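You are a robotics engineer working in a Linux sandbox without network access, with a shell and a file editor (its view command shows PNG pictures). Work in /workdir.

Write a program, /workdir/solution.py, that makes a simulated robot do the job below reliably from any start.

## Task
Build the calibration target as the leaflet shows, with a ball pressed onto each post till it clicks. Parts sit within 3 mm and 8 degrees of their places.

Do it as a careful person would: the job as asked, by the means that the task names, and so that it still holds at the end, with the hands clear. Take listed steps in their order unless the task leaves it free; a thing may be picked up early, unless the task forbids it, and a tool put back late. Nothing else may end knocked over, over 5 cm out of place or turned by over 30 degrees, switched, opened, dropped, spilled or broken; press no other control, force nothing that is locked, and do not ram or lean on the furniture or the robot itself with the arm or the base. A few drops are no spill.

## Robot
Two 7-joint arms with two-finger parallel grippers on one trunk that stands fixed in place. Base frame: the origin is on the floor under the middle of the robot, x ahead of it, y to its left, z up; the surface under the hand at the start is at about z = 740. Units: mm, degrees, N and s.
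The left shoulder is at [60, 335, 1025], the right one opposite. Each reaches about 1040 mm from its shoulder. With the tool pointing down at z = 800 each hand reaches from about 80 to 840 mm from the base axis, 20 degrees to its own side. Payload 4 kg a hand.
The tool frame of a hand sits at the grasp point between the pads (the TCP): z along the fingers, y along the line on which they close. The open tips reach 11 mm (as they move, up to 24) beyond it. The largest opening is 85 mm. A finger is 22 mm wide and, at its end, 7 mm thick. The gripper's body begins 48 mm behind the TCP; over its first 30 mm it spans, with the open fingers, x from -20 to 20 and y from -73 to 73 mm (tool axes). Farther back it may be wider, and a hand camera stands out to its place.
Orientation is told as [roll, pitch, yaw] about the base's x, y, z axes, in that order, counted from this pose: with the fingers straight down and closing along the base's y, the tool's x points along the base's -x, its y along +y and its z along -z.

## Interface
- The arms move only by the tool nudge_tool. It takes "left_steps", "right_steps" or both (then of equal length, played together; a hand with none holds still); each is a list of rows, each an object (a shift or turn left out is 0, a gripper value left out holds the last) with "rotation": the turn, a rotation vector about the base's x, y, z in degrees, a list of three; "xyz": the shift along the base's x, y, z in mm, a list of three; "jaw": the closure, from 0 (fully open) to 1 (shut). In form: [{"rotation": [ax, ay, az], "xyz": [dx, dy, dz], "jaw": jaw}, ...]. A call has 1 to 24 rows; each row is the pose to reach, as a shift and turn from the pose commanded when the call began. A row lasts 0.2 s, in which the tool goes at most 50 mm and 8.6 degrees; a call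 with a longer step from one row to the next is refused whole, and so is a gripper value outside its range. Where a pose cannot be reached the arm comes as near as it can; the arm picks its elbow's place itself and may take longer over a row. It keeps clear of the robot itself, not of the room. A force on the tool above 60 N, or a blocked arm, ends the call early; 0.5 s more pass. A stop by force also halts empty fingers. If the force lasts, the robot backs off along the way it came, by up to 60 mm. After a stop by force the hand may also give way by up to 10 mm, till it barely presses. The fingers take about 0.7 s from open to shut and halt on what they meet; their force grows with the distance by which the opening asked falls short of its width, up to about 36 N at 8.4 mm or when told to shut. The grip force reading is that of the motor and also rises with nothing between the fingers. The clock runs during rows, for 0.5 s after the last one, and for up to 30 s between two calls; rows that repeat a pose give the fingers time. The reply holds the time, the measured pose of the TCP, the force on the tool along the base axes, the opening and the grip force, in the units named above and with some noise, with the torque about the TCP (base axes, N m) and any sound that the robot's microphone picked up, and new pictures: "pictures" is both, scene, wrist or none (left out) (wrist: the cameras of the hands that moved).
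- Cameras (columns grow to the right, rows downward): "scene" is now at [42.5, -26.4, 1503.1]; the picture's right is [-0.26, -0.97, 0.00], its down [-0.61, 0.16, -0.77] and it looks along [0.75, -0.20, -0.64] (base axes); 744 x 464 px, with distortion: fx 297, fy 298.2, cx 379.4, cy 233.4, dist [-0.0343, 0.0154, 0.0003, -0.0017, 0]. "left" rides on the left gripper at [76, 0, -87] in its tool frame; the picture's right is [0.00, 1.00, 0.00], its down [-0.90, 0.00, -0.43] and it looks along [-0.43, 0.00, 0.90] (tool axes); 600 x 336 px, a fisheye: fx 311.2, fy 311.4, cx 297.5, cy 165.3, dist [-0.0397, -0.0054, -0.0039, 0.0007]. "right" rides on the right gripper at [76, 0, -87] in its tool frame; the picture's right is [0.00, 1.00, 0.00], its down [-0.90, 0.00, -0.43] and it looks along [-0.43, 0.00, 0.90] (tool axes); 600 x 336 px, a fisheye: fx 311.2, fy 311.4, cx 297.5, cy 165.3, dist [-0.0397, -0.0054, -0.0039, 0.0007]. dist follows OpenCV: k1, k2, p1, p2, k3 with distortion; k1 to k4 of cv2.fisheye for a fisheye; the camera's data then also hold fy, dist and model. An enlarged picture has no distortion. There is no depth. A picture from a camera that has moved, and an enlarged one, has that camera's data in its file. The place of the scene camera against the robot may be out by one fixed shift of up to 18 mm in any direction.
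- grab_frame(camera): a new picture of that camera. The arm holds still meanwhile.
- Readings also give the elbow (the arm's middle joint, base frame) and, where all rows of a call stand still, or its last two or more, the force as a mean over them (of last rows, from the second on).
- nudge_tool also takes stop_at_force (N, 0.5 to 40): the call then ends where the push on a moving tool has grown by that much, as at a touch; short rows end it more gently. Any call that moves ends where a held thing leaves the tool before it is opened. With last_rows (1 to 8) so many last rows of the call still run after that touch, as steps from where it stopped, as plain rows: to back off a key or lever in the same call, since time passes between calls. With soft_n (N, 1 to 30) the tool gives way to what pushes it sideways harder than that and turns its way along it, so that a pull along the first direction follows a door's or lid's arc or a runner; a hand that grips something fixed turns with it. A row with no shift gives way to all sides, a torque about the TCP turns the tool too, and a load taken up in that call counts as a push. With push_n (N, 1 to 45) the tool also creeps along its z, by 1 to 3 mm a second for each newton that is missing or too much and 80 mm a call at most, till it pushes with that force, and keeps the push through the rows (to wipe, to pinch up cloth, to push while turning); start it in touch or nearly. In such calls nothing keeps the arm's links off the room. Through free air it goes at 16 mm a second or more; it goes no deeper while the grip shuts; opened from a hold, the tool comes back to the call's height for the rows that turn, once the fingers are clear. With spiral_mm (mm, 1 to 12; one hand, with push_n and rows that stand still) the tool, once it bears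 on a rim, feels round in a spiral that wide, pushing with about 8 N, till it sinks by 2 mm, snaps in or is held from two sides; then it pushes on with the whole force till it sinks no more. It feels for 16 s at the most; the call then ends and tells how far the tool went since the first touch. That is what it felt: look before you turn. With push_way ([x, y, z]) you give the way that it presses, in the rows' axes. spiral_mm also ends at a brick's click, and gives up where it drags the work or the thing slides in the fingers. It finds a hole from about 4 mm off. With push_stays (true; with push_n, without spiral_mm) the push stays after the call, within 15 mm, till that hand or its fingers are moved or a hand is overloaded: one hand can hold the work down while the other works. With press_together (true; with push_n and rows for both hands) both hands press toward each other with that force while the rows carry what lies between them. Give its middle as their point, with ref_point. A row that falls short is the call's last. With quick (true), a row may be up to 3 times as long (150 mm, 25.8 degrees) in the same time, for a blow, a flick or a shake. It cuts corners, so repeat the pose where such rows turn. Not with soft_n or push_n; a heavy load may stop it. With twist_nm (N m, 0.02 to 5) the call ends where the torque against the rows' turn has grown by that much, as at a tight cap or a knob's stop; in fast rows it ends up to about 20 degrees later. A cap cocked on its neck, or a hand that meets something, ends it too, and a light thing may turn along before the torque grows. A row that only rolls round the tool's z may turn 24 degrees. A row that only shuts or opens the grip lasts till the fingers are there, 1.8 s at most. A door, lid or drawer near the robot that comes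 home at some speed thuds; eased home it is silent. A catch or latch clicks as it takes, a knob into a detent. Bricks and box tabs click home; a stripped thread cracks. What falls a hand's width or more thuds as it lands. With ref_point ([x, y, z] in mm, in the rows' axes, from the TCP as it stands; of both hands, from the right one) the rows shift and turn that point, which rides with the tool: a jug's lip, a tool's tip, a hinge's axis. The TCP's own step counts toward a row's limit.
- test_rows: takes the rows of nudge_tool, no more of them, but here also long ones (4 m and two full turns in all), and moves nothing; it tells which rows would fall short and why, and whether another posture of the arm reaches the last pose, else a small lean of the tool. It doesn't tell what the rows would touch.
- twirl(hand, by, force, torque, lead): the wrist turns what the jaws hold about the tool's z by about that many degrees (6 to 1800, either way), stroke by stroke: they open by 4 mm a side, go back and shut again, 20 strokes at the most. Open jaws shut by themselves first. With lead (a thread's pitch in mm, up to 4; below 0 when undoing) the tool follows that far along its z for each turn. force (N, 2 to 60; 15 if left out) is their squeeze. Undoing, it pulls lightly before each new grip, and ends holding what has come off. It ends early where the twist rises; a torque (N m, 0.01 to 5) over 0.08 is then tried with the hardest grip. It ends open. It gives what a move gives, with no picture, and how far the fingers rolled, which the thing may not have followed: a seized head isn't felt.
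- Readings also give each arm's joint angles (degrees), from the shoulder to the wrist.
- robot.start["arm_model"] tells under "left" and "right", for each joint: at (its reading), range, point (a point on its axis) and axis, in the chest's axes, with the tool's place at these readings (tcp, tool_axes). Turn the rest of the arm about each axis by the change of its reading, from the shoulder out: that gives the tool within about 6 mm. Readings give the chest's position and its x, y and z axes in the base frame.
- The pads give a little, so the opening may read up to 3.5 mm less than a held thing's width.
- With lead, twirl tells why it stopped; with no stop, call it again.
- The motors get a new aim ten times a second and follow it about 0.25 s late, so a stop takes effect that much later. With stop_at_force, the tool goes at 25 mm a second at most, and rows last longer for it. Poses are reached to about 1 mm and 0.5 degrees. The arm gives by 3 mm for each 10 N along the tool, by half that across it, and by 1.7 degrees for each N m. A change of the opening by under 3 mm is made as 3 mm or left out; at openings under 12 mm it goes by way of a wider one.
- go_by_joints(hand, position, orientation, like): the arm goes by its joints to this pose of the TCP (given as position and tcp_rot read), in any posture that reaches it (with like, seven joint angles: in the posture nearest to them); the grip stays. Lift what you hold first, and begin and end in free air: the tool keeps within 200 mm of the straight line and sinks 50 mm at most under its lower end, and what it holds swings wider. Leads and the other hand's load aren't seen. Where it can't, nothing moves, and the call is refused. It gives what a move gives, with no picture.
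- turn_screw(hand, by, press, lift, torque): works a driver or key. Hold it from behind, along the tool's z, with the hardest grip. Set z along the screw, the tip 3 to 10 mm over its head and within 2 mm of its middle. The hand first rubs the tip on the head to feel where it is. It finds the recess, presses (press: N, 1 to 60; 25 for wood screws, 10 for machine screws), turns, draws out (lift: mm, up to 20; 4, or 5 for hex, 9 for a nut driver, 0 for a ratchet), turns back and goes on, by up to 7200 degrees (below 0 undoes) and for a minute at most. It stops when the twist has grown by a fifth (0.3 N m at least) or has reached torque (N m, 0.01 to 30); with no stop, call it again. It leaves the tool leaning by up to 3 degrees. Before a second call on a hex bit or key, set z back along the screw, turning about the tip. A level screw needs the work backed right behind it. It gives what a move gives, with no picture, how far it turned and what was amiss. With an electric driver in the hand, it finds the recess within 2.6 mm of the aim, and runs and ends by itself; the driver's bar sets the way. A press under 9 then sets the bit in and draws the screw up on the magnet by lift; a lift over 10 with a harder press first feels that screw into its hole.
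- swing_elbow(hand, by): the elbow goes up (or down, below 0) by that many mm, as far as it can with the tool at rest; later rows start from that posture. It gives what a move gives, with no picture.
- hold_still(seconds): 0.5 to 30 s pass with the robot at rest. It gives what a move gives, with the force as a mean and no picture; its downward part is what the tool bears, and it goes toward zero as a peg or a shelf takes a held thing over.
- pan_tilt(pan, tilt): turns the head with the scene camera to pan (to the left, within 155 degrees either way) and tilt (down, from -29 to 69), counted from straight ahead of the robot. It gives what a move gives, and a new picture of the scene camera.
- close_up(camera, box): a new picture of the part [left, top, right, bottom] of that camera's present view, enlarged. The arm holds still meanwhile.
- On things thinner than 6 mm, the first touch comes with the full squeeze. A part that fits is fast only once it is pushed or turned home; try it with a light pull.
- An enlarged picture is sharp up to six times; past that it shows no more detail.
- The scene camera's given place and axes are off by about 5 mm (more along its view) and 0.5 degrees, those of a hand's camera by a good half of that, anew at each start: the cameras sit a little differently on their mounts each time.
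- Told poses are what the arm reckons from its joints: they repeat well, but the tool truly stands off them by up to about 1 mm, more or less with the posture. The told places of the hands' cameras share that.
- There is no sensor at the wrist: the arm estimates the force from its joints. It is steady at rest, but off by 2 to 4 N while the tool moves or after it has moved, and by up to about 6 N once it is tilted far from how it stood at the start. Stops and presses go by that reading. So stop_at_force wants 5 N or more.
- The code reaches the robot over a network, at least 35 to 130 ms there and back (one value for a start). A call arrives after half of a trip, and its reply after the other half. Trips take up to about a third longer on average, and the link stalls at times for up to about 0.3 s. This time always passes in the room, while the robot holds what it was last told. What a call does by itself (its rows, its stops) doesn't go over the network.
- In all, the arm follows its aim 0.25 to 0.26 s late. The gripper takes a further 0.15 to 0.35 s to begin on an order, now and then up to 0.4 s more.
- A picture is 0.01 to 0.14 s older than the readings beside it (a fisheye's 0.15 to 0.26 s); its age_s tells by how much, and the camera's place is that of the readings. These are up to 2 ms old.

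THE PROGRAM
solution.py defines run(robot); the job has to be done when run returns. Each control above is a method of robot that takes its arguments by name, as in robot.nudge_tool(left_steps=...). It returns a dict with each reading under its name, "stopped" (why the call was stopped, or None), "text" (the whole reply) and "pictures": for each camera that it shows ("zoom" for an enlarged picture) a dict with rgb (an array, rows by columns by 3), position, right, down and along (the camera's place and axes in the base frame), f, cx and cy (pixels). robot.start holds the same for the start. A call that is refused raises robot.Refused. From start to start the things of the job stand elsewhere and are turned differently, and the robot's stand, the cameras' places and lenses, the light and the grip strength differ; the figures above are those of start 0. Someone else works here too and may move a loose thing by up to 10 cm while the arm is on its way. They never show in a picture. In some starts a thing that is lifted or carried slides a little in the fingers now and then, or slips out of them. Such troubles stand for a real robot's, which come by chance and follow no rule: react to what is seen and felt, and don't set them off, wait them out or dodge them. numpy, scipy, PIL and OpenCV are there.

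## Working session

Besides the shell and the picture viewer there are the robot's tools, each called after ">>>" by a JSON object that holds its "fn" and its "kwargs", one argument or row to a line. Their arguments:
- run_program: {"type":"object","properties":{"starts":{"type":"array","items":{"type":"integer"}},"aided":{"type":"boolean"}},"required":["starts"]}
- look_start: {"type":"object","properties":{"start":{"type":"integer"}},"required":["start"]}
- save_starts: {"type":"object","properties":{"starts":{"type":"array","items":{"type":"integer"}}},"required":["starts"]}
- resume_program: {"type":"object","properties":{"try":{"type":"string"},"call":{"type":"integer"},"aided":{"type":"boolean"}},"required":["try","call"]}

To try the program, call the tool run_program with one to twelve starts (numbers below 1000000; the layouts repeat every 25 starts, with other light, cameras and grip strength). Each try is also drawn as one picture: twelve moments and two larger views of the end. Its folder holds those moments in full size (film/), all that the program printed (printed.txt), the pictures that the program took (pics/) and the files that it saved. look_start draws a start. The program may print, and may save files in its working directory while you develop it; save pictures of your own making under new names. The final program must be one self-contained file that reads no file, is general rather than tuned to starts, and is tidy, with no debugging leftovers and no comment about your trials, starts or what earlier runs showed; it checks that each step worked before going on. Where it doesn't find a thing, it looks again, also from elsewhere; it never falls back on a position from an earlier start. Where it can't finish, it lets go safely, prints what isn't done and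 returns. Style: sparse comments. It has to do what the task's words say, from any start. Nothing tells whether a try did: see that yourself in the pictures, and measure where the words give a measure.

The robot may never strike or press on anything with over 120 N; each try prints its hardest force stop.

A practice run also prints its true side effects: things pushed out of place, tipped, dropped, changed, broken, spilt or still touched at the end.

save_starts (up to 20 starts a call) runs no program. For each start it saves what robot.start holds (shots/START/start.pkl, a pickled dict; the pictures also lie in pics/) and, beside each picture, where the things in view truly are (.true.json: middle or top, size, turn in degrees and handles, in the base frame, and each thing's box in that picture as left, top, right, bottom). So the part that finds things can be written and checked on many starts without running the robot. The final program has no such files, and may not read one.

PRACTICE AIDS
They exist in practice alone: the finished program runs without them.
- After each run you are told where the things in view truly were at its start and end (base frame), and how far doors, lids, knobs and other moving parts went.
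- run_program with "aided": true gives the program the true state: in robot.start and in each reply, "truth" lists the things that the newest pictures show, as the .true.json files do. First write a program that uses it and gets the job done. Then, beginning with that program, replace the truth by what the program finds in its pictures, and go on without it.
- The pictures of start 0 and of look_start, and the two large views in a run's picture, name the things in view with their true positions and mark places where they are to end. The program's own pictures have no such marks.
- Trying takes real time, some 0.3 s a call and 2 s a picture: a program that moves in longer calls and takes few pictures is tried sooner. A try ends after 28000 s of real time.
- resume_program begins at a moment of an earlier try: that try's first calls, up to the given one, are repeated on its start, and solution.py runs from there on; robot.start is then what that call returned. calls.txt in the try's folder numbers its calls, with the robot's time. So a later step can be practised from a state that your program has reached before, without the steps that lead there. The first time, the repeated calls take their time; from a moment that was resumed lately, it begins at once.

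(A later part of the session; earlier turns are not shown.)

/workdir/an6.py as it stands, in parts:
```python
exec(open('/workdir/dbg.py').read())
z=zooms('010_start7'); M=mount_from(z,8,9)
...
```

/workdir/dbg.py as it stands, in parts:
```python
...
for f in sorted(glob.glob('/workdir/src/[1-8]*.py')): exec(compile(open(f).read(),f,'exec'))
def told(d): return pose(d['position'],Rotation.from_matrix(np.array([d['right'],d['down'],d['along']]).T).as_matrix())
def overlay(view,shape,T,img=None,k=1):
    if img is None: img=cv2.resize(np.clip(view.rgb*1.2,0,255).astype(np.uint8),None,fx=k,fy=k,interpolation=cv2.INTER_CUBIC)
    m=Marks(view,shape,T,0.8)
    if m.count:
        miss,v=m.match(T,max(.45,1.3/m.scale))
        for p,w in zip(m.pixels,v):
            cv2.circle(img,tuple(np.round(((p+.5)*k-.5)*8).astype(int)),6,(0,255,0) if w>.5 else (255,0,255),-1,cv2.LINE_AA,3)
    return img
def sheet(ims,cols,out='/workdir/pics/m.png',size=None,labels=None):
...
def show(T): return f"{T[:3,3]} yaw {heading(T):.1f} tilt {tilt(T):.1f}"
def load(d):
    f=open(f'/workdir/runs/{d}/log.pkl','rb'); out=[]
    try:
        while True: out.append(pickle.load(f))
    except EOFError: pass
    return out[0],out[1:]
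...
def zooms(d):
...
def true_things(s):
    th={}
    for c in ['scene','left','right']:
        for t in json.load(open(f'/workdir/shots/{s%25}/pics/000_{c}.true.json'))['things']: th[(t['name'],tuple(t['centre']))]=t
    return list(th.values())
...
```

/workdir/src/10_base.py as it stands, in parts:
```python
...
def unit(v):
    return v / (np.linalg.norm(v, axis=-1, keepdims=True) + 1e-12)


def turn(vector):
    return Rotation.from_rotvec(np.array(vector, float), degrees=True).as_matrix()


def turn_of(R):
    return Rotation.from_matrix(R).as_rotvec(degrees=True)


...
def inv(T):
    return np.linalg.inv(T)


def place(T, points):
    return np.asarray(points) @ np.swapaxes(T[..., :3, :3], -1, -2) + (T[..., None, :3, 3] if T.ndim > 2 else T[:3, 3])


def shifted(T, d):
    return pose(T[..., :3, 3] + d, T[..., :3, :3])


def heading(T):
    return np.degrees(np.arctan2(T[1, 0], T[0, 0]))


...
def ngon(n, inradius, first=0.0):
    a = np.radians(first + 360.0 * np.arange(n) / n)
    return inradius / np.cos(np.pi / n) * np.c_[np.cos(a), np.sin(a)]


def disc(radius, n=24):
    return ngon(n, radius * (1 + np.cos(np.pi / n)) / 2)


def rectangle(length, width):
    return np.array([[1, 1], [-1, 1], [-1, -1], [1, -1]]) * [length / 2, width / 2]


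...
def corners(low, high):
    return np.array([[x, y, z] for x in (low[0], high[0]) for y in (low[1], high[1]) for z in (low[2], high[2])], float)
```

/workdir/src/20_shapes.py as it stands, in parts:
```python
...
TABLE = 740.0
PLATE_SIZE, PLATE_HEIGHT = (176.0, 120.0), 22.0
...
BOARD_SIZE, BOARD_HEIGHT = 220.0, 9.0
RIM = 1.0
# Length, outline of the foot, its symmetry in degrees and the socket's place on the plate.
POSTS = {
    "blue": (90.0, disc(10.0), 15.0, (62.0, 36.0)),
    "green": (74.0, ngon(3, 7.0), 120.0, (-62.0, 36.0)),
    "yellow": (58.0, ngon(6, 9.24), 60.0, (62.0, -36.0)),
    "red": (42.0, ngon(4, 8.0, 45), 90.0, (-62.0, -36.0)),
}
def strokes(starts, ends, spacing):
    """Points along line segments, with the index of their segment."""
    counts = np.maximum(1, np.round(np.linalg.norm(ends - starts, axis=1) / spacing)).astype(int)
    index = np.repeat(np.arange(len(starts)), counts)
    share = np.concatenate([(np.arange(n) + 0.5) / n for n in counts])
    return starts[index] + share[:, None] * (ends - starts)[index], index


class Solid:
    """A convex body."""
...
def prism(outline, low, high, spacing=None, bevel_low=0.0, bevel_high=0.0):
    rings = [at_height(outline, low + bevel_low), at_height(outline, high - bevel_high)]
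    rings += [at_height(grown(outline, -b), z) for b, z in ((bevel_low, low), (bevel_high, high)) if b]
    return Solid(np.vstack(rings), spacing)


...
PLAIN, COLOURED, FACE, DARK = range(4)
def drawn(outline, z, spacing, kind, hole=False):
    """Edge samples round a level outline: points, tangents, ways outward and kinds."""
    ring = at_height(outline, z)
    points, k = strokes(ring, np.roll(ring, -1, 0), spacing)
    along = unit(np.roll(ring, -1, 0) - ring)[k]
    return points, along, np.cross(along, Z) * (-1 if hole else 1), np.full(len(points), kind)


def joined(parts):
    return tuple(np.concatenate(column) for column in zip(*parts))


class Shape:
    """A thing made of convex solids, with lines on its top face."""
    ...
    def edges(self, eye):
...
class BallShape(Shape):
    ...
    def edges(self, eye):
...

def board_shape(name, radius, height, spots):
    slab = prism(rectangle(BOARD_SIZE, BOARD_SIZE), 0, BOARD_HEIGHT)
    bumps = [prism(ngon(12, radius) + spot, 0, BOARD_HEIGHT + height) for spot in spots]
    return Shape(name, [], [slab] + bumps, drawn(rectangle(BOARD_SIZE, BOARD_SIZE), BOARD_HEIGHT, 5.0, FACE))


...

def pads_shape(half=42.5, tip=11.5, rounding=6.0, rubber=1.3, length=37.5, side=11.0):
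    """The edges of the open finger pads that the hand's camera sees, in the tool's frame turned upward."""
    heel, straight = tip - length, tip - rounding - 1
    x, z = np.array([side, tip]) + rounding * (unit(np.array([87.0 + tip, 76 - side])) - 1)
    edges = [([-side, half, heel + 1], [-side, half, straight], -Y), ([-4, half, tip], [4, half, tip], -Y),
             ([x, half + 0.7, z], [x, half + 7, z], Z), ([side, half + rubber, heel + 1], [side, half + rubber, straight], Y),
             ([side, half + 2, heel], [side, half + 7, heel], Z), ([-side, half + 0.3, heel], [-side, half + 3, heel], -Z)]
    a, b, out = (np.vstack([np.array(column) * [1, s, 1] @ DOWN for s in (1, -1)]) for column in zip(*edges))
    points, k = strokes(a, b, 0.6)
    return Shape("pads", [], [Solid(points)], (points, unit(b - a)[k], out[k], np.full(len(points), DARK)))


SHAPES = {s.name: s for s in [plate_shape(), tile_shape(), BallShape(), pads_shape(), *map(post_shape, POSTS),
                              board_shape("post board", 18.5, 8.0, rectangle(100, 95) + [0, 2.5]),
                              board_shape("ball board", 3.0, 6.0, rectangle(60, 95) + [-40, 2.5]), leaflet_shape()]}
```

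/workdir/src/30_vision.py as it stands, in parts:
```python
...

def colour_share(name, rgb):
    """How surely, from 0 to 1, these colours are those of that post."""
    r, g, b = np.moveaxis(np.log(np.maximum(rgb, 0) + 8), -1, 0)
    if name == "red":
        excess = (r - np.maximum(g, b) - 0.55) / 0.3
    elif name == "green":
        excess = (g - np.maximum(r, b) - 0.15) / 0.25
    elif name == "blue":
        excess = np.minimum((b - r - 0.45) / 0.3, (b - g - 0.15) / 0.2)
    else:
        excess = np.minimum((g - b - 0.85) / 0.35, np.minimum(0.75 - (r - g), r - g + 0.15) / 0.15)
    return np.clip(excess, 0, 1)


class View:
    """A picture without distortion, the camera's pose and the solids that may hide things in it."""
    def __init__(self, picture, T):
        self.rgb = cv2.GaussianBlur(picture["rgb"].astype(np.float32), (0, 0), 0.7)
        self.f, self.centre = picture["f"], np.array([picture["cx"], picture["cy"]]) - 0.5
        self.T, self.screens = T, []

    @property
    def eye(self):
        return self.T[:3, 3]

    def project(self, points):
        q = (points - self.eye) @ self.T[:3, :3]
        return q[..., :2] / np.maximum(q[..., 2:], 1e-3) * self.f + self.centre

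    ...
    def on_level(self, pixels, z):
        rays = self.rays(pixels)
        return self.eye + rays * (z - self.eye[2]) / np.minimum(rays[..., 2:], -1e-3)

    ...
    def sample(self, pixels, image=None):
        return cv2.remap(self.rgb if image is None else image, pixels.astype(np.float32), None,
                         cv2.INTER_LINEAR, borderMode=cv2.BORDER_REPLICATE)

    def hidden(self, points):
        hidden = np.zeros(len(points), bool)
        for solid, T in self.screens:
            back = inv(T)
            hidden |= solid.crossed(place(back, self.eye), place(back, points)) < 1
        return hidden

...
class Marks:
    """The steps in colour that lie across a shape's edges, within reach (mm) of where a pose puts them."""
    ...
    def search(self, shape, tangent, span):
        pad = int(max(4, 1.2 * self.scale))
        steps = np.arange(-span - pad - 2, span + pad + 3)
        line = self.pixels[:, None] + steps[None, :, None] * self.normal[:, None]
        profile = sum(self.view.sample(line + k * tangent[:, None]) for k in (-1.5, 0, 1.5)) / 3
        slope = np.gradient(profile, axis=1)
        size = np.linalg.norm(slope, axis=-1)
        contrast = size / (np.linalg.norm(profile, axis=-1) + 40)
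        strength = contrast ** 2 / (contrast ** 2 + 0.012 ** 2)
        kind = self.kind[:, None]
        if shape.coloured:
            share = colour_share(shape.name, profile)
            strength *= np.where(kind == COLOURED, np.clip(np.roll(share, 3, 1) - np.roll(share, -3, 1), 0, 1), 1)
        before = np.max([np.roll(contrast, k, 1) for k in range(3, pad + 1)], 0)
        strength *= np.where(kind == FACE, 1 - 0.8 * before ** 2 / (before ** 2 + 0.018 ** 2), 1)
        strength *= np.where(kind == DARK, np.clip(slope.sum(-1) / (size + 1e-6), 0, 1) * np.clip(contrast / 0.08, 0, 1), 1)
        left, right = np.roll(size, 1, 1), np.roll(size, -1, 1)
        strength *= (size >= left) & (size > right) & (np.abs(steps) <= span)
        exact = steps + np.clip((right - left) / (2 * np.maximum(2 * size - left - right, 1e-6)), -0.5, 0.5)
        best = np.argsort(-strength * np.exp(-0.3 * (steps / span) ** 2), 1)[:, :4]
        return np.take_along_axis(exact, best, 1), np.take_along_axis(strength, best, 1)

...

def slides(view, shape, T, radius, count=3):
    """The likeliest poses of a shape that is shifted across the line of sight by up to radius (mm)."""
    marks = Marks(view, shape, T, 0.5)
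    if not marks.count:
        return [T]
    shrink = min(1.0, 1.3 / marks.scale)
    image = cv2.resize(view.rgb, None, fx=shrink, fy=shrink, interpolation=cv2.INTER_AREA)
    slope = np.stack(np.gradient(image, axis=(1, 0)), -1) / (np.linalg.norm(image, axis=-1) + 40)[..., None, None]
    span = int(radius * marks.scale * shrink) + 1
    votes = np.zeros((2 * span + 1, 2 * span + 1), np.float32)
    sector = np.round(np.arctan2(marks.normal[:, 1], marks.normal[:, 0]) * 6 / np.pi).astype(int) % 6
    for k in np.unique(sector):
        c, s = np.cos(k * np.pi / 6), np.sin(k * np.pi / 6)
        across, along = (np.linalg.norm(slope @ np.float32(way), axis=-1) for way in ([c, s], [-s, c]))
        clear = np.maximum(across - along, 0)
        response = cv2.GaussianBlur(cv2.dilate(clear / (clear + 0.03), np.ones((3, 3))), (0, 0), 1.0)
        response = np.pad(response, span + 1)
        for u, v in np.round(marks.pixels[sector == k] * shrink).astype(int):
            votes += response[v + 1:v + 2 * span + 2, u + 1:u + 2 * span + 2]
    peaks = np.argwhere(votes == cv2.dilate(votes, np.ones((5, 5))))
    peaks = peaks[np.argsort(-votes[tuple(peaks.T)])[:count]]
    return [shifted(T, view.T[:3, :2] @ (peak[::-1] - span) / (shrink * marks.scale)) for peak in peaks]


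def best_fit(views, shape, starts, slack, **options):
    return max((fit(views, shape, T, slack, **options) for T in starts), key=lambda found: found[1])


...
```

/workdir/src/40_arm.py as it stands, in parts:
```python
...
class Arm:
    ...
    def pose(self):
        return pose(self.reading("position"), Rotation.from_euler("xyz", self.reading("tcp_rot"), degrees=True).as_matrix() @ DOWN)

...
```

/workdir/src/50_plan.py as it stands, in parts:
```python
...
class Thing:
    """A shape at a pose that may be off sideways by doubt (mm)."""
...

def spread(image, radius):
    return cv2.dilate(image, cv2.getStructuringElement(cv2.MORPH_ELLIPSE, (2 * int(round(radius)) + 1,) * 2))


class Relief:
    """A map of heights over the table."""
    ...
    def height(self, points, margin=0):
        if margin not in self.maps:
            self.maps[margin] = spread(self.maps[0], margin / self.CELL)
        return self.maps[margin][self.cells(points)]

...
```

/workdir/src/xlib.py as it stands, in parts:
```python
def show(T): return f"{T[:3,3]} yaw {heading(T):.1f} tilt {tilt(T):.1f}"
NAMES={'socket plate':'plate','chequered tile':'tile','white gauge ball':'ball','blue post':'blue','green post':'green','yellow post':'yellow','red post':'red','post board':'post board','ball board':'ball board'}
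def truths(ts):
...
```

View /workdir/pics/m.png

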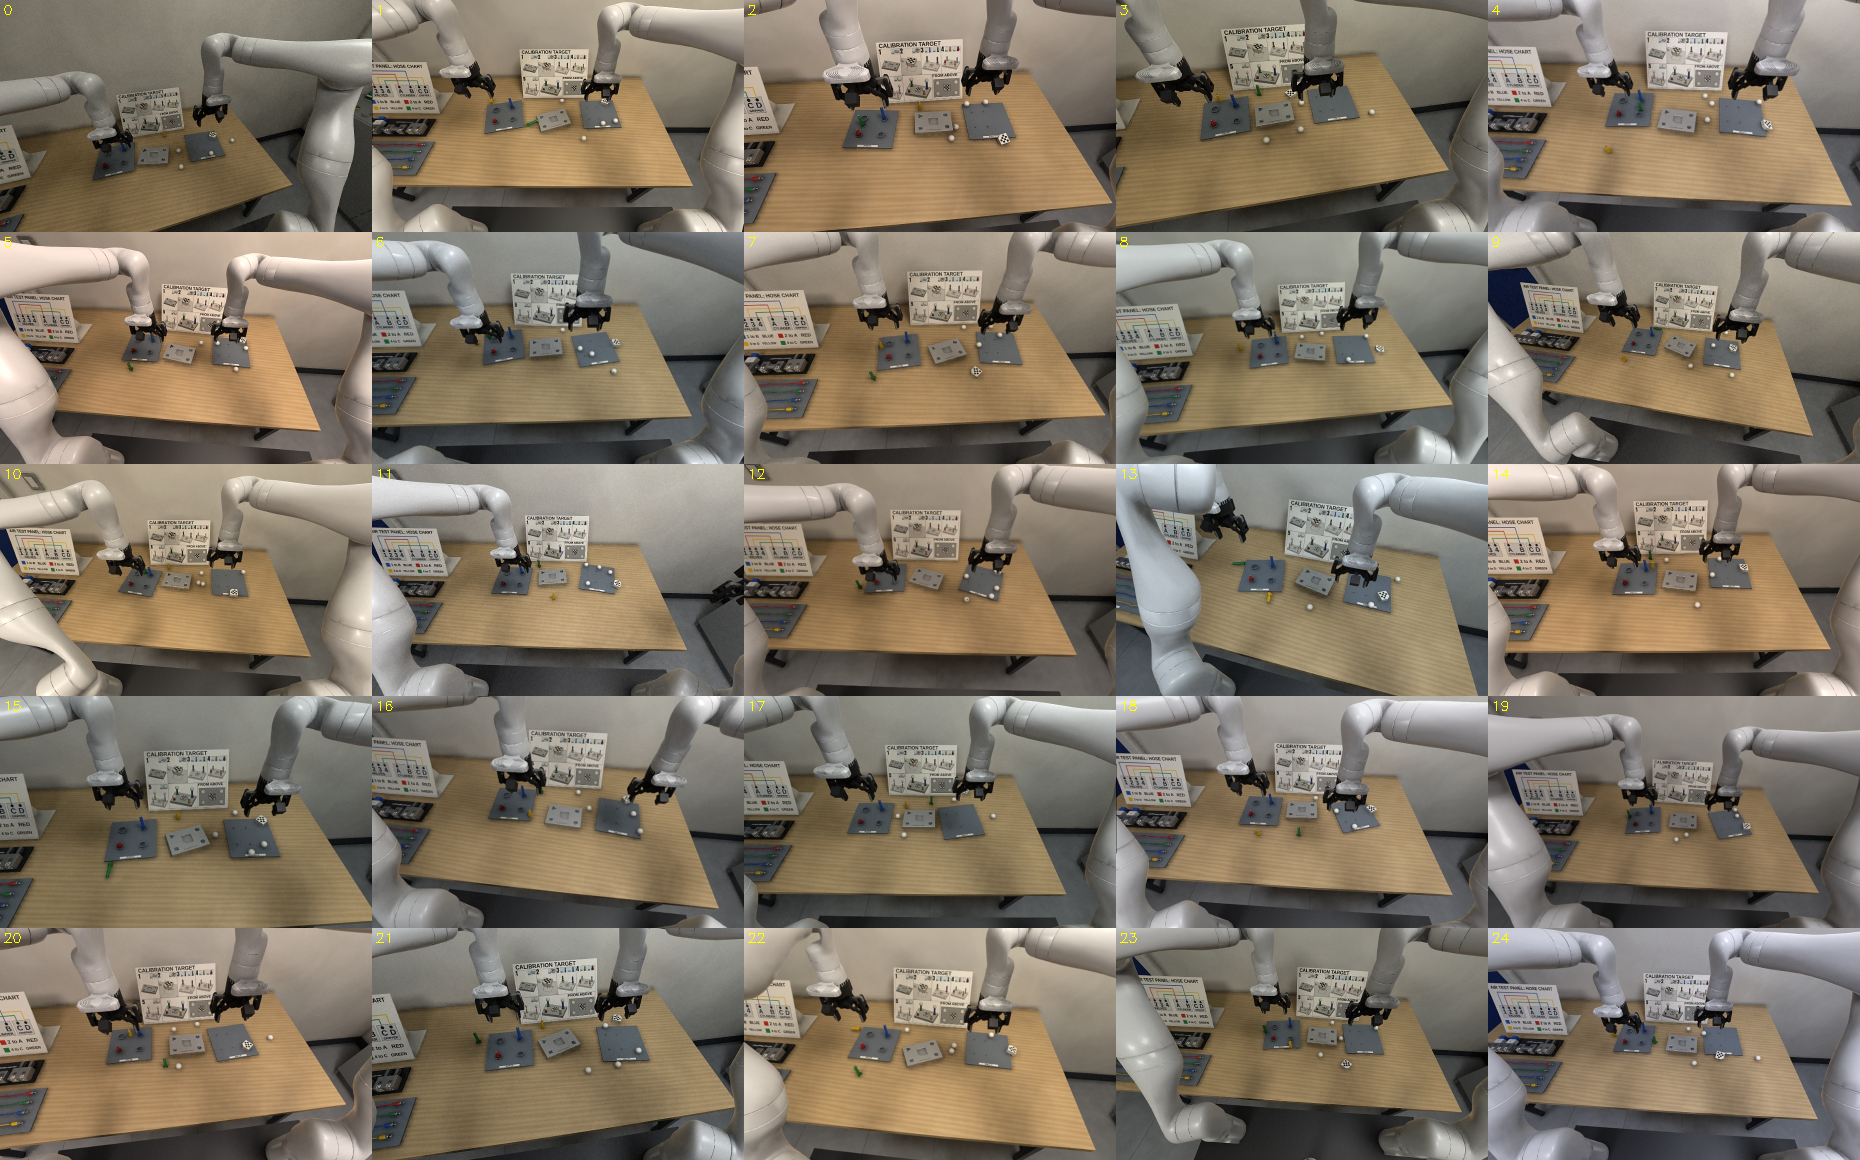

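```bash
cd /workdir && python3 - <<'EOF'
exec(open('/workdir/dbg.py').read())
for s in range(25):
    st=pickle.load(open(f'shots/{s}/start.pkl','rb'))
    if abs(st['left_position'][0]-480)>90 or abs(st['right_position'][0]-480)>90 or abs(st['left_position'][1])>380 or abs(st['right_position'][1])>380 or max(map(abs,st['left_tcp_rot']+st['right_tcp_rot']))>5 or min(st['left_position'][2],st['right_position'][2])<980:
        print(s,st['left_position'],st['left_tcp_rot'],st['left_joint angles'],st['right_position'],st['right_tcp_rot'],st['right_joint angles'])
EOF
python3 - <<'EOF'
p='/workdir/src/30_vision.py'; s=open(p).read()
old=s[s.index('def slides('):s.index('def best_fit(')]
new='''def votes(view, shape, T, radius, count):
    """The likeliest shifts of a shape across the line of sight by up to radius (mm), as pairs of a score and a pose."""
    marks = Marks(view, shape, T, 0.5)
    if not marks.count:
        return [(0.0, T)]
    shrink = min(1.0, round(1.3 / marks.scale, 2))
    span = int(radius * marks.scale * shrink) + 1
    total = np.zeros((2 * span + 1, 2 * span + 1), np.float32)
    sector = np.round(np.arctan2(marks.normal[:, 1], marks.normal[:, 0]) * 6 / np.pi).astype(int) % 6
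    for k in np.unique(sector):
        response = np.pad(view.edginess(shrink)[k], span + 1)
        for u, v in np.round(marks.pixels[sector == k] * shrink).astype(int):
            total += response[v + 1:v + 2 * span + 2, u + 1:u + 2 * span + 2]
    return [(total[v, u] / marks.count, shifted(T, view.T[:3, :2] @ [u - span, v - span] / (shrink * marks.scale)))
            for u, v in peaks(total, 2, count)]


def peaks(image, radius, count):
    """The pixels of the highest peaks."""
    found = np.argwhere((image == spread(image, radius)) & (image > image.min()))
    return found[np.argsort(-image[tuple(found.T)])[:count], ::-1]


def slides(view, shape, T, radius, count=3):
    return [T for _, T in votes(view, shape, T, radius, count)] or [T]


'''
s=s.replace(old,new)
s=s.replace('''        self.T, self.screens = T, []
''','''        self.T, self.screens, self.memory = T, [], {}
''')
s=s.replace('''    def hidden(self, points):''','''    def edginess(self, shrink):
        """For six directions, how clearly the shrunken picture has an edge across it."""
        if shrink not in self.memory:
            image = cv2.resize(self.rgb, None, fx=shrink, fy=shrink, interpolation=cv2.INTER_AREA)
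            slope = np.stack(np.gradient(image, axis=(1, 0)), -1) / (np.linalg.norm(image, axis=-1) + 40)[..., None, None]
            size = [np.linalg.norm(slope @ np.float32([np.cos(a), np.sin(a)]), axis=-1) for a in np.arange(6) * np.pi / 6]
            clear = [np.maximum(size[k] - size[k - 3], 0) for k in range(6)]
            self.memory[shrink] = [cv2.GaussianBlur(cv2.dilate(c / (c + 0.03), np.ones((3, 3))), (0, 0), 1.0) for c in clear]
        return self.memory[shrink]

    def hidden(self, points):''')
s=s.replace('''            strength *= np.where(kind == COLOURED, np.clip(np.roll(share, 3, 1) - np.roll(share, -3, 1), 0, 1), 1)
''','''            within, beyond = np.max([np.roll(share, k, 1) for k in (3, pad)], 0), np.roll(share, -3, 1)
            strength *= np.where(kind == COLOURED, (0.5 + 0.5 * within) * (1 - 0.6 * beyond), 1)
''')
s=s.replace('''def colour_share(''','''def spread(image, radius):
    return cv2.dilate(image, cv2.getStructuringElement(cv2.MORPH_ELLIPSE, (2 * int(round(radius)) + 1,) * 2))


def colour_share(''')
open(p,'w').write(s)
p='/workdir/src/50_plan.py'; s=open(p).read()
s=s.replace('''def spread(image, radius):
    return cv2.dilate(image, cv2.getStructuringElement(cv2.MORPH_ELLIPSE, (2 * int(round(radius)) + 1,) * 2))


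''','')
open(p,'w').write(s)
p='/workdir/src/20_shapes.py'; s=open(p).read()
old=s[s.index('def board_shape('):s.index('def pads_shape(')]
new='''def board_shape(name, radii, height, spots):
    """A board with a label, and with rings or pegs on it."""
    slab = prism(rectangle(BOARD_SIZE, BOARD_SIZE), 0, BOARD_HEIGHT, 8.0)
    lines = [drawn(rectangle(92, 10) - [0, 101], BOARD_HEIGHT, 5.0, DARK, True)]
    lines += [drawn(disc(r, 16) + spot, BOARD_HEIGHT + height, 7.0, PLAIN) for r, spot in zip(radii, spots) if r > 5]
    bumps = [prism(ngon(12, r) + spot, 0, BOARD_HEIGHT + height) for r, spot in zip(radii, spots)]
    return Shape(name, [slab], [slab] + bumps, joined(lines))


def leaflet_shape(width=420.0, height=265.0, lean=20.0):
    """Its origin is the middle of its lower edge; it leans back along y, on a stand."""
    back = height * np.tan(np.radians(lean))
    side = np.array([[0, 0], [back, height], [back + 8, height], [200, 0]])
    edge = np.array([[-width / 2, 0, 0], [width / 2, 0, 0], [width / 2, back, height], [-width / 2, back, height]])
    points, k = strokes(edge, np.roll(edge, -1, 0), 8.0)
    lines = points, unit(np.roll(edge, -1, 0) - edge)[k], np.array([-Z, X, Z, -X])[k], np.full(len(k), FACE)
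    return Shape("leaflet", [], [Solid(np.vstack([np.c_[np.full(4, x), side] for x in (-width / 2, width / 2)]))], lines)


'''
s=s.replace(old,new)
s=s.replace('board_shape("post board", 18.5, 8.0,','board_shape("post board", (15.5, 19, 16.5, 16), 8.0,').replace('board_shape("ball board", 3.0, 6.0,','board_shape("ball board", (3, 3, 3, 3), 6.0,')
open(p,'w').write(s)
EOF
cat > src/60_survey.py <<'EOF'
# ---------------------------------------------------------------- finding things

def mosaic(pictures, T):
    """One view from enlarged pictures of one camera."""
    f = pictures[0]["f"]
    centres = np.array([[p["cx"], p["cy"]] for p in pictures]) * [[f / p["f"]] for p in pictures]
    sizes = np.array([p["rgb"].shape[1::-1] for p in pictures]) * [[f / p["f"]] for p in pictures]
    centre = centres.max(0)
    size = (centre - centres + sizes).max(0).astype(int)
    rgb = np.zeros((size[1], size[0], 3), np.uint8)
    for p, own in zip(pictures, centres):
        warp = np.c_[np.eye(2) * f / p["f"], centre - own + (f / p["f"] - 1) / 2]
        cv2.warpAffine(p["rgb"], warp, size, rgb, cv2.INTER_LINEAR, cv2.BORDER_TRANSPARENT)
    return View({"rgb": rgb, "f": f, "cx": centre[0], "cy": centre[1]}, T)


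def overhead(view, level, cell=3.0, size=(460, 300)):
    """The picture as it would look from far above, if all lay at that level."""
    far = 1e5
    T = pose([650, 0, level + far], np.array([-Y, -X, -Z]).T)
    top = View({"rgb": np.zeros((size[1], size[0], 3)), "f": far / cell, "cx": size[0] / 2, "cy": size[1] / 2}, T)
    grid = np.stack(np.meshgrid(*map(np.arange, size)), -1)
    top.rgb = view.sample(view.project(top.on_level(grid, level)), cv2.GaussianBlur(view.rgb, (0, 0), 1.0))
    return top


def sweep(view, outline, level, yaws, count):
    """The likeliest places of a level outline anywhere on the table."""
    top = overhead(view, level)
    shape = Shape("outline", [], [Solid(corners([-1, -1, -1], [1, 1, 1]))], outline)
    found = [vote for yaw in yaws for vote in votes(top, shape, pose([650, 0, level], turn(Z * yaw)), 560, 4)]
    best = []
    for _, T in sorted(found, key=lambda vote: -vote[0]):
        if len(best) < count and all(np.linalg.norm(T[:3, 3] - other[:3, 3]) > 60 for other in best):
            best.append(T)
    return best
EOF
cat > an7.py <<'EOF'
exec(open('/workdir/dbg.py').read())
import time
ims=[]
for s in (0,1,2,4,9,13,17,19,22):
    z=zooms(f'008_start{s}'); th={t['name']:t for t in true_things(s)+[t for p in z for t in p['truth'] or []]}
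    v=mosaic(z[:4],told(z[0])); t0=time.time()
    B=sweep(v,drawn(rectangle(220,220),0,10,PLAIN),749,np.arange(0,90,3),3); t1=time.time()
    P=sweep(v,joined([drawn(rectangle(176,120),0,8,PLAIN),drawn(rectangle(46,46),0,6,PLAIN)]+[drawn(disc(10,8)+p[3],0,9,PLAIN) for p in POSTS.values()]),762,np.arange(0,180,4),3)
    print(s,round(t1-t0,1),round(time.time()-t1,1),[show(T)[:-9] for T in B],[show(T)[:-9] for T in P]); print('    ',[(th[n]['centre'][:2],th[n]['yaw']) for n in ('post board','ball board','socket plate')])
    # register by truth
    lines=[]
    for n,k,zz in (('post board','post board',740),('ball board','ball board',740),('socket plate','plate',762)):
        T=pose([*th[n]['centre'][:2],zz],turn(Z*th[n]['yaw'])); e=SHAPES[k].edges(place(inv(T),v.eye)); lines.append((place(T,e[0]),e[1]@T[:3,:3].T,e[2]@T[:3,:3].T,e[3]))
    al=joined(lines); sh=Shape('all',[],[Solid(al[0])],al)
    T,sc,_=best_fit([v],sh,[shifted(T,d*v.T[:3,2]) for d in (-15,0,15) for T in slides(v,sh,shifted(np.eye(4),d*v.T[:3,2]),40,1)][:0]+[T for d in (-20,-10,0,10,20) for T in slides(v,sh,shifted(np.eye(4),d*v.T[:3,2]),40,1)],[20,20,20,1,1,1],reaches=(6,4,2,1))
    v.T=inv(T)@v.T; print('    reg',round(sc,2),v.T[:3,3]-z[0]['position'],turn_of(T[:3,:3]))
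    lf=th['calibration leaflet']; L0=pose([*lf['centre'][:2],740],turn(Z*lf['yaw']))@pose([0,-96,0])
    res=[]
    for lean in (14,17,20,23,26,29):
        sh2=leaflet_shape(lean=lean); L,sc,_=best_fit([v],sh2,slides(v,sh2,L0,20,1),[20,20,.01,.01,.01,3],reaches=(8,4,2,1)); res.append((round(sc,2),lean,(inv(L0)@L)[:3,3].round(1).tolist(),L,sh2))
    b=max(res,key=lambda r:r[0]); print('    leaf',[r[0] for r in res],b[1:3])
    im=overlay(v,sh,np.eye(4)); overlay(v,b[4],b[3],im); ims.append(im[:650,250:1250])
sheet(ims[:2],1)
EOF
python3 an7.py
```

```text
11 [502.0, 208.4, 988.9] [0.0, 0.0, 0.1] [-12.0, 29.2, -42.7, 86.9, 20.4, 71.8, 146.4] [316.1, -566.6, 1058.8] [0.0, 0.0, 0.0] [-39.2, 5.8, 4.3, 98.0, -0.5, 76.2, -136.4]
13 [484.2, 409.8, 1077.7] [0.0, -0.1, 0.0] [31.7, 24.5, 65.9, 82.5, -22.3, 87.1, -146.8] [458.6, -35.0, 993.3] [0.1, -0.1, 0.1] [29.3, 28.3, -11.4, 79.5, 5.6, 72.6, 139.1]
0 0.3 0.5 ['[ 632. -273.  749.] yaw 87.0', '[662. 267. 749.] yaw 0.0', '[932. -96. 749.] yaw 84.0'] ['[623.  42. 762.] yaw 80.0', '[866.  45. 762.] yaw 88.0', '[884. 177. 762.] yaw 8.0']
     [([668.0, 265.0], -90.0), ([629.0, -283.0], -93.0), ([624.0, 38.0], -103.0)]
    reg 0.68 [-12.59  -2.51   3.4 ] [-0.26  0.38  0.59]
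    leaf [np.float64(0.36), np.float64(0.32), np.float64(0.26), np.float64(0.45), np.float64(0.38), np.float64(0.61)] (29, [1.4, 2.1, 2.1])
1 0.3 0.5 ['[ 656. -225.  749.] yaw 3.0', '[641. 333. 749.] yaw 12.0', '[899. 141. 749.] yaw 3.0'] ['[605.  45. 762.] yaw 108.0', '[902. 207. 762.] yaw 12.0', '[836.  72. 762.] yaw 92.0']
     [([654.0, 354.0], -78.0), ([676.0, -224.0], -87.0), ([617.0, 55.0], -72.0)]
    reg 0.7 [-10.86   7.32  15.87] [ 0.21  0.45 -0.42]
    leaf [np.float64(0.38), np.float64(0.28), np.float64(0.22), np.float64(0.44), np.float64(0.68), np.float64(0.65)] (26, [0.4, 8.5, 7.7])
2 0.3 0.5 ['[ 599. -318.  749.] yaw 0.0', '[599. 237. 749.] yaw 84.0', '[644. -99. 749.] yaw 87.0'] ['[602. -54. 762.] yaw 88.0', '[866. 153. 762.] yaw 8.0', '[806.  12. 762.] yaw 84.0']
     [([617.0, 231.0], -95.0), ([622.0, -326.0], -91.0), ([622.0, -58.0], -90.0)]
    reg 0.68 [13.31  3.2  -4.17] [0.54 0.39 0.09]
    leaf [np.float64(0.49), np.float64(0.43), np.float64(0.29), np.float64(0.43), np.float64(0.69), np.float64(0.66)] (26, [-0.6, 9.1, 7.3])
4 0.3 0.6 ['[632. 279. 749.] yaw 3.0', '[ 614. -291.  749.] yaw 84.0', '[ 902. -102.  749.] yaw 0.0'] ['[563.  30. 762.] yaw 84.0', '[836.  30. 762.] yaw 88.0', '[902. 174. 762.] yaw 12.0']
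     [([623.0, 277.0], -88.0), ([601.0, -291.0], -95.0), ([553.0, 28.0], -97.0)]
    reg 0.72 [-4.25 -8.6  -1.57] [-0.5  -0.3   0.02]
    leaf [np.float64(0.35), np.float64(0.36), np.float64(0.32), np.float64(0.3), np.float64(0.4), np.float64(0.64)] (29, [0.5, 1.7, 2.0])
9 0.2 0.5 ['[ 647. -156.  749.] yaw 0.0', '[659. 354. 749.] yaw 0.0', '[932.  15. 749.] yaw 87.0'] ['[647. 102. 762.] yaw 72.0', '[869. 285. 762.] yaw 12.0', '[860. 153. 762.] yaw 92.0']
     [([668.0, 365.0], -90.0), ([653.0, -152.0], -91.0), ([654.0, 110.0], -109.0)]
    reg 0.68 [-5.77  2.46 -5.16] [-0.3   0.66 -0.01]
    leaf [np.float64(0.3), np.float64(0.29), np.float64(0.29), np.float64(0.45), np.float64(0.58), np.float64(0.68)] (29, [-1.8, 0.8, 1.4])
13 0.2 0.4 ['[ 635. -147.  749.] yaw 87.0', '[599. 390. 749.] yaw 12.0', '[881.  21. 749.] yaw 87.0'] ['[617. 114. 762.] yaw 76.0', '[821. 159. 762.] yaw 92.0', '[884. 141. 762.] yaw 168.0']
     [([606.0, 400.0], -76.0), ([646.0, -151.0], -92.0), ([623.0, 117.0], -102.0)]
    reg 0.71 [-10.04 -10.21   7.16] [-0.35  0.5  -0.55]
    leaf [np.float64(0.43), np.float64(0.4), np.float64(0.36), np.float64(0.5), np.float64(0.46), np.float64(0.65)] (29, [-1.3, 1.0, 1.4])
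17 0.2 0.5 ['[635. 342. 749.] yaw 0.0', '[ 614. -144.  749.] yaw 9.0', '[923. -36. 749.] yaw 87.0'] ['[620.  78. 762.] yaw 88.0', '[860. 102. 762.] yaw 88.0', '[932. 246. 762.] yaw 12.0']
     [([654.0, 371.0], -90.0), ([636.0, -128.0], -81.0), ([638.0, 100.0], -90.0)]
    reg 0.7 [11.13 10.9  16.93] [-0.22 -0.3  -0.51]
    leaf [np.float64(0.36), np.float64(0.32), np.float64(0.27), np.float64(0.48), np.float64(0.58), np.float64(0.68)] (29, [0.2, 0.7, 2.1])
19 0.3 0.5 ['[ 641. -300.  749.] yaw 12.0', '[644. 255. 749.] yaw 6.0', '[911. -93. 749.] yaw 84.0'] ['[638.  -3. 762.] yaw 88.0', '[857.  48. 762.] yaw 88.0', '[878. 180. 762.] yaw 8.0']
     [([657.0, 276.0], -84.0), ([653.0, -291.0], -77.0), ([650.0, 12.0], -93.0)]
    reg 0.72 [-3.68 15.81  6.77] [ 0.01  0.4  -0.  ]
    leaf [np.float64(0.39), np.float64(0.33), np.float64(0.28), np.float64(0.47), np.float64(0.62), np.float64(0.65)] (29, [0.6, 1.6, 2.1])
22 0.3 0.4 ['[656. 369. 749.] yaw 87.0', '[ 671. -204.  749.] yaw 87.0', '[926.  -6. 749.] yaw 87.0'] ['[608. 120. 762.] yaw 112.0', '[863. 132. 762.] yaw 88.0', '[941. 279. 762.] yaw 12.0']
     [([674.0, 385.0], -92.0), ([686.0, -199.0], -93.0), ([624.0, 131.0], -67.0)]
    reg 0.72 [ 2.8  -0.47 -1.17] [-0.61  0.53 -0.24]
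    leaf [np.float64(0.38), np.float64(0.39), np.float64(0.34), np.float64(0.49), np.float64(0.6), np.float64(0.69)] (29, [-1.8, 0.0, 2.1])
```

View /workdir/pics/m.png

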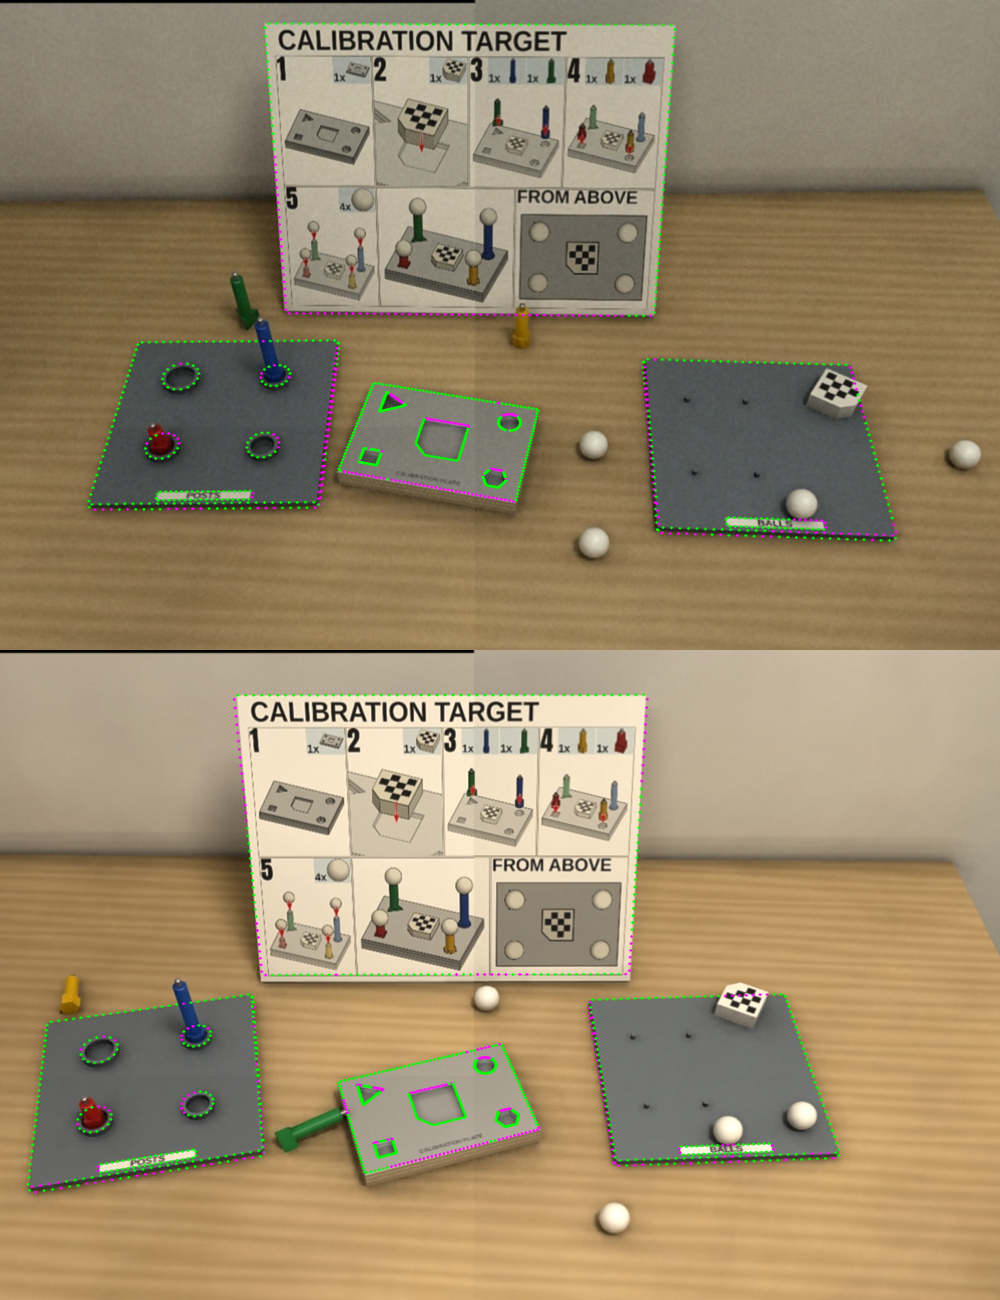

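```bash
cd /workdir && python3 - <<'EOF'
p='/workdir/src/20_shapes.py'; s=open(p).read()
old=s[s.index('def leaflet_shape('):s.index('def pads_shape(')]
new='''def leaflet_shape(half=210.0, back=139.5, high=264.5, stand=195.0):
    """Its origin is under the middle of its lower edge; it leans back along y, on a stand."""
    card = np.array([[-half, 0, 2], [half, 0, 2], [half, back, high], [-half, back, high]])
    points, k = strokes(card, np.roll(card, -1, 0), 8.0)
    lines = points, unit(np.roll(card, -1, 0) - card)[k], np.array([-Z, X, Z, -X])[k], np.full(len(k), FACE)
    return Shape("leaflet", [], [Solid(np.vstack([card, corners([-half, 0, 0], [half, stand, 1])]))], lines)


'''
s=s.replace(old,new); open(p,'w').write(s)
p='/workdir/src/30_vision.py'; s=open(p).read()
s=s.replace('''def slides(view, shape, T, radius, count=3):
    return [T for _, T in votes(view, shape, T, radius, count)] or [T]
''','''def slides(view, shape, T, radius, count=3):
    return [T for _, T in votes(view, shape, T, radius, count)] or [T]


def lowered(view, shape, T, z):
    """The pose moved along the line of sight till its origin is at that height."""
    ray = place(T, shape.middle) - view.eye
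    return shifted(T, ray * (z - T[2, 3]) / ray[2])


def level_slides(view, shape, T, radius, count=3):
    return [lowered(view, shape, moved, T[2, 3]) for moved in slides(view, shape, T, radius, count)]
''')
open(p,'w').write(s)
EOF
cat >> src/60_survey.py <<'EOF'


def fixture(view, name, starts, height_slack, radius=12):
    """The best fit of a thing that stands level, and its share of edge found."""
    shape = SHAPES[name]
    starts = [moved for T in starts for moved in level_slides(view, shape, T, radius, 2)]
    T, share, _ = best_fit([view], shape, starts, [20, 20, height_slack, 0.01, 0.01, 5], reaches=(7, 4, 2, 1))
    return Thing(name, T), share


def turned(T, angles):
    return [T @ pose(R=turn(Z * a)) for a in angles]


def find_plate(view, height_slack):
    outline = [drawn(rectangle(*PLATE_SIZE), 0, 8, PLAIN), drawn(rectangle(46, 46), 0, 6, PLAIN)]
    outline += [drawn(disc(10, 8) + post[3], 0, 9, PLAIN) for post in POSTS.values()]
    places = sweep(view, joined(outline), TABLE + PLATE_HEIGHT, np.arange(0, 180, 4), 2)
    return fixture(view, "plate", [R for T in places for R in turned(T, (-2, 2, 178, 182))], height_slack)


def find_boards(view, height_slack):
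    places = sweep(view, drawn(rectangle(BOARD_SIZE, BOARD_SIZE), 0, 10, PLAIN), TABLE + BOARD_HEIGHT, np.arange(0, 90, 3), 2)
    fits = [[fixture(view, name, turned(shifted(T, -Z * BOARD_HEIGHT), range(0, 360, 90)), height_slack) for T in places]
            for name in BOARDS]
    return max(zip(fits[0], fits[1][::-1]), key=lambda pair: pair[0][1] + pair[1][1])


def find_leaflet(view, height_slack):
    outline = drawn(np.array([[220.0, 60], [-220, 60], [-210, 0], [210, 0]]), 0, 8, PLAIN)
    outline = tuple(column[outline[0][:, 1] < 59] for column in outline)
    return fixture(view, "leaflet", sweep(view, outline, TABLE, np.arange(-135, -44, 2), 6), height_slack, 30)


def register(view, things):
    """The pose of the camera that best puts these things where the picture shows them."""
    edges = [(thing.T, *thing.shape.edges(place(inv(thing.T), view.eye))) for thing in things]
    lines = joined([(place(T, points), along @ T[:3, :3].T, out @ T[:3, :3].T, kind) for T, points, along, out, kind in edges])
    group = Shape("group", [], [Solid(lines[0])], lines)
    starts = [slides(view, group, pose(view.T[:3, 2] * depth), 45, 1)[0] for depth in range(-24, 25, 12)]
    T, share, _ = best_fit([view], group, starts, [20, 20, 20, 1, 1, 1], reaches=(6, 4, 2, 1))
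    return inv(T) @ view.T, share
EOF
python3 - <<'EOF'
p='/workdir/src/20_shapes.py'; s=open(p).read()
s=s.replace('RIM = 1.0\n','RIM = 1.0\nBOARDS = ("post board", "ball board")\n'); open(p,'w').write(s)
EOF
cat > an8.py <<'EOF'
exec(open('/workdir/dbg.py').read())
import time
V={}
for s in (0,1,2,4,9,13,17,19,22):
    z=zooms(f'008_start{s}'); th={t['name']:t for t in true_things(s)+[t for p in z for t in p['truth'] or []]}
    v=mosaic(z[:4],told(z[0])); t0=time.time()
    F=[find_plate(v,20),*find_boards(v,20),find_leaflet(v,20)]
    print(s,round(time.time()-t0,1),[(t.name[:4],t.T[:3,3].round().tolist(),round(heading(t.T)),round(float(sc),2)) for t,sc in F]); print('    ',[(th[n]['centre'][:2],th[n]['yaw']) for n in ('socket plate','post board','ball board','calibration leaflet')])
    fx=[Thing(k,pose([*th[n]['centre'][:2],zz],turn(Z*th[n]['yaw']))) for n,k,zz in (('socket plate','plate',762),('post board','post board',740),('ball board','ball board',740))]
    v.T,sc=register(v,fx); lf,sc2=find_leaflet(v,.1)
    wood=np.median(v.sample(v.project(np.stack(np.meshgrid(np.arange(320,450,10.),np.arange(-400,400,10.),[740.]),-1)[:,:,0])).reshape(-1,3),0)
    white=np.median(v.sample(v.project(place(lf.T,[[x,139.5*.95,264.5*.95] for x in range(130,190,5)]))[None])[0],0)
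    print('    ',round(sc,2),show(lf.T),round(sc2,2),wood,wood/white*white.mean()/wood.mean())
    v.memory={}; V[s]=(v.rgb,v.f,v.centre,v.T,[(t.name,t.T) for t in fx+[lf]])
pickle.dump(V,open('V.pkl','wb'))
EOF
python3 an8.py
```

```text
0 3.1 [('plat', [632.0, 43.0, 753.0], -102, 0.68), ('post', [678.0, 273.0, 725.0], -89, 0.77), ('ball', [640.0, -278.0, 733.0], -93, 0.74), ('leaf', [837.0, 17.0, 735.0], -90, 0.6)]
     [([624.0, 38.0], -103.0), ([668.0, 265.0], -90.0), ([629.0, -283.0], -93.0), ([919.0, 8.0], -92.0)]
     0.68 [838.04   7.93 739.95] yaw -91.5 tilt 0.0 0.58 [127.07 105.44  71.11] [1.17 1.02 0.78]
1 3.2 [('plat', [622.0, 46.0, 742.0], -72, 0.72), ('post', [649.0, 334.0, 739.0], -78, 0.61), ('ball', [664.0, -228.0, 740.0], -87, 0.59), ('leaf', [799.0, 47.0, 735.0], -90, 0.5)]
     [([617.0, 55.0], -72.0), ([654.0, 354.0], -78.0), ([676.0, -224.0], -87.0), ([908.0, 55.0], -89.0)]
     0.7 [826.24  50.78 739.94] yaw -88.9 tilt 0.0 0.58 [169.27 136.49  91.88] [1.17 1.01 0.78]
2 3.5 [('plat', [605.0, -54.0, 761.0], -91, 0.72), ('post', [600.0, 236.0, 740.0], -96, 0.74), ('ball', [609.0, -323.0, 732.0], -91, 0.66), ('leaf', [765.0, -13.0, 742.0], -90, 0.6)]
     [([622.0, -58.0], -90.0), ([617.0, 231.0], -95.0), ([622.0, -326.0], -91.0), ([872.0, -18.0], -89.0)]
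     0.68 [789.94 -16.43 739.94] yaw -89.5 tilt 0.0 0.58 [163.26 129.34  90.07] [1.18 1.01 0.77]
4 3.1 [('plat', [560.0, 30.0, 768.0], -96, 0.76), ('post', [634.0, 281.0, 738.0], -87, 0.73), ('ball', [606.0, -288.0, 750.0], -94, 0.71), ('leaf', [803.0, 6.0, 743.0], -89, 0.63)]
     [([553.0, 28.0], -97.0), ([623.0, 277.0], -88.0), ([601.0, -291.0], -95.0), ([873.0, 0.0], -90.0)]
     0.72 [791.46   2.57 739.93] yaw -89.9 tilt 0.0 0.55 [163.52 136.02 101.53] [1.19 1.02 0.79]
9 2.9 [('plat', [654.0, 104.0, 757.0], -109, 0.67), ('post', [671.0, 362.0, 729.0], -90, 0.78), ('ball', [657.0, -159.0, 730.0], -91, 0.84), ('leaf', [831.0, 121.0, 736.0], -88, 0.61)]
     [([654.0, 110.0], -109.0), ([668.0, 365.0], -90.0), ([653.0, -152.0], -91.0), ([919.0, 129.0], -88.0)]
     0.68 [834.89 127.03 740.01] yaw -88.3 tilt 0.0 0.56 [154.32 127.33  88.48] [1.17 1.02 0.78]
13 2.8 [('plat', [629.0, 117.0, 748.0], -102, 0.72), ('post', [641.0, -148.0, 733.0], -92, 0.55), ('ball', [611.0, 397.0, 730.0], -77, 0.65), ('leaf', [784.0, 129.0, 735.0], -90, 0.65)]
     [([623.0, 117.0], -102.0), ([606.0, 400.0], -76.0), ([646.0, -151.0], -92.0), ([882.0, 129.0], -90.0)]
     0.71 [797.8  129.56 740.03] yaw -90.4 tilt 0.0 0.56 [151.84 136.32 104.03] [1.18 1.03 0.8 ]
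17 3.0 [('plat', [631.0, 81.0, 749.0], -90, 0.7), ('post', [625.0, -146.0, 729.0], -81, 0.62), ('ball', [646.0, 348.0, 729.0], -90, 0.76), ('leaf', [835.0, 75.0, 730.0], -90, 0.65)]
     [([638.0, 100.0], -90.0), ([654.0, 371.0], -90.0), ([636.0, -128.0], -81.0), ([931.0, 97.0], -90.0)]
     0.7 [848.02  95.48 740.  ] yaw -89.8 tilt 0.0 0.54 [140.51 121.49  87.22] [1.17 1.02 0.79]
19 3.1 [('plat', [649.0, -4.0, 751.0], -93, 0.7), ('post', [659.0, 263.0, 724.0], -84, 0.74), ('ball', [654.0, -307.0, 726.0], -77, 0.78), ('leaf', [831.0, 21.0, 731.0], -93, 0.62)]
     [([650.0, 12.0], -93.0), ([657.0, 276.0], -84.0), ([653.0, -291.0], -77.0), ([921.0, 33.0], -93.0)]
     0.72 [839.7   34.98 739.95] yaw -92.8 tilt 0.0 0.55 [137.73 113.88  83.51] [1.17 1.02 0.79]
22 4.0 [('plat', [617.0, 122.0, 754.0], -67, 0.69), ('post', [675.0, -206.0, 739.0], -93, 0.61), ('ball', [663.0, 370.0, 737.0], -92, 0.72), ('leaf', [835.0, 104.0, 734.0], -90, 0.64)]
     [([624.0, 131.0], -67.0), ([674.0, 385.0], -92.0), ([686.0, -199.0], -93.0), ([930.0, 112.0], -91.0)]
     0.72 [846.56 114.39 740.02] yaw -91.3 tilt 0.0 0.56 [184.1  148.36 101.34] [1.17 1.01 0.78]
```

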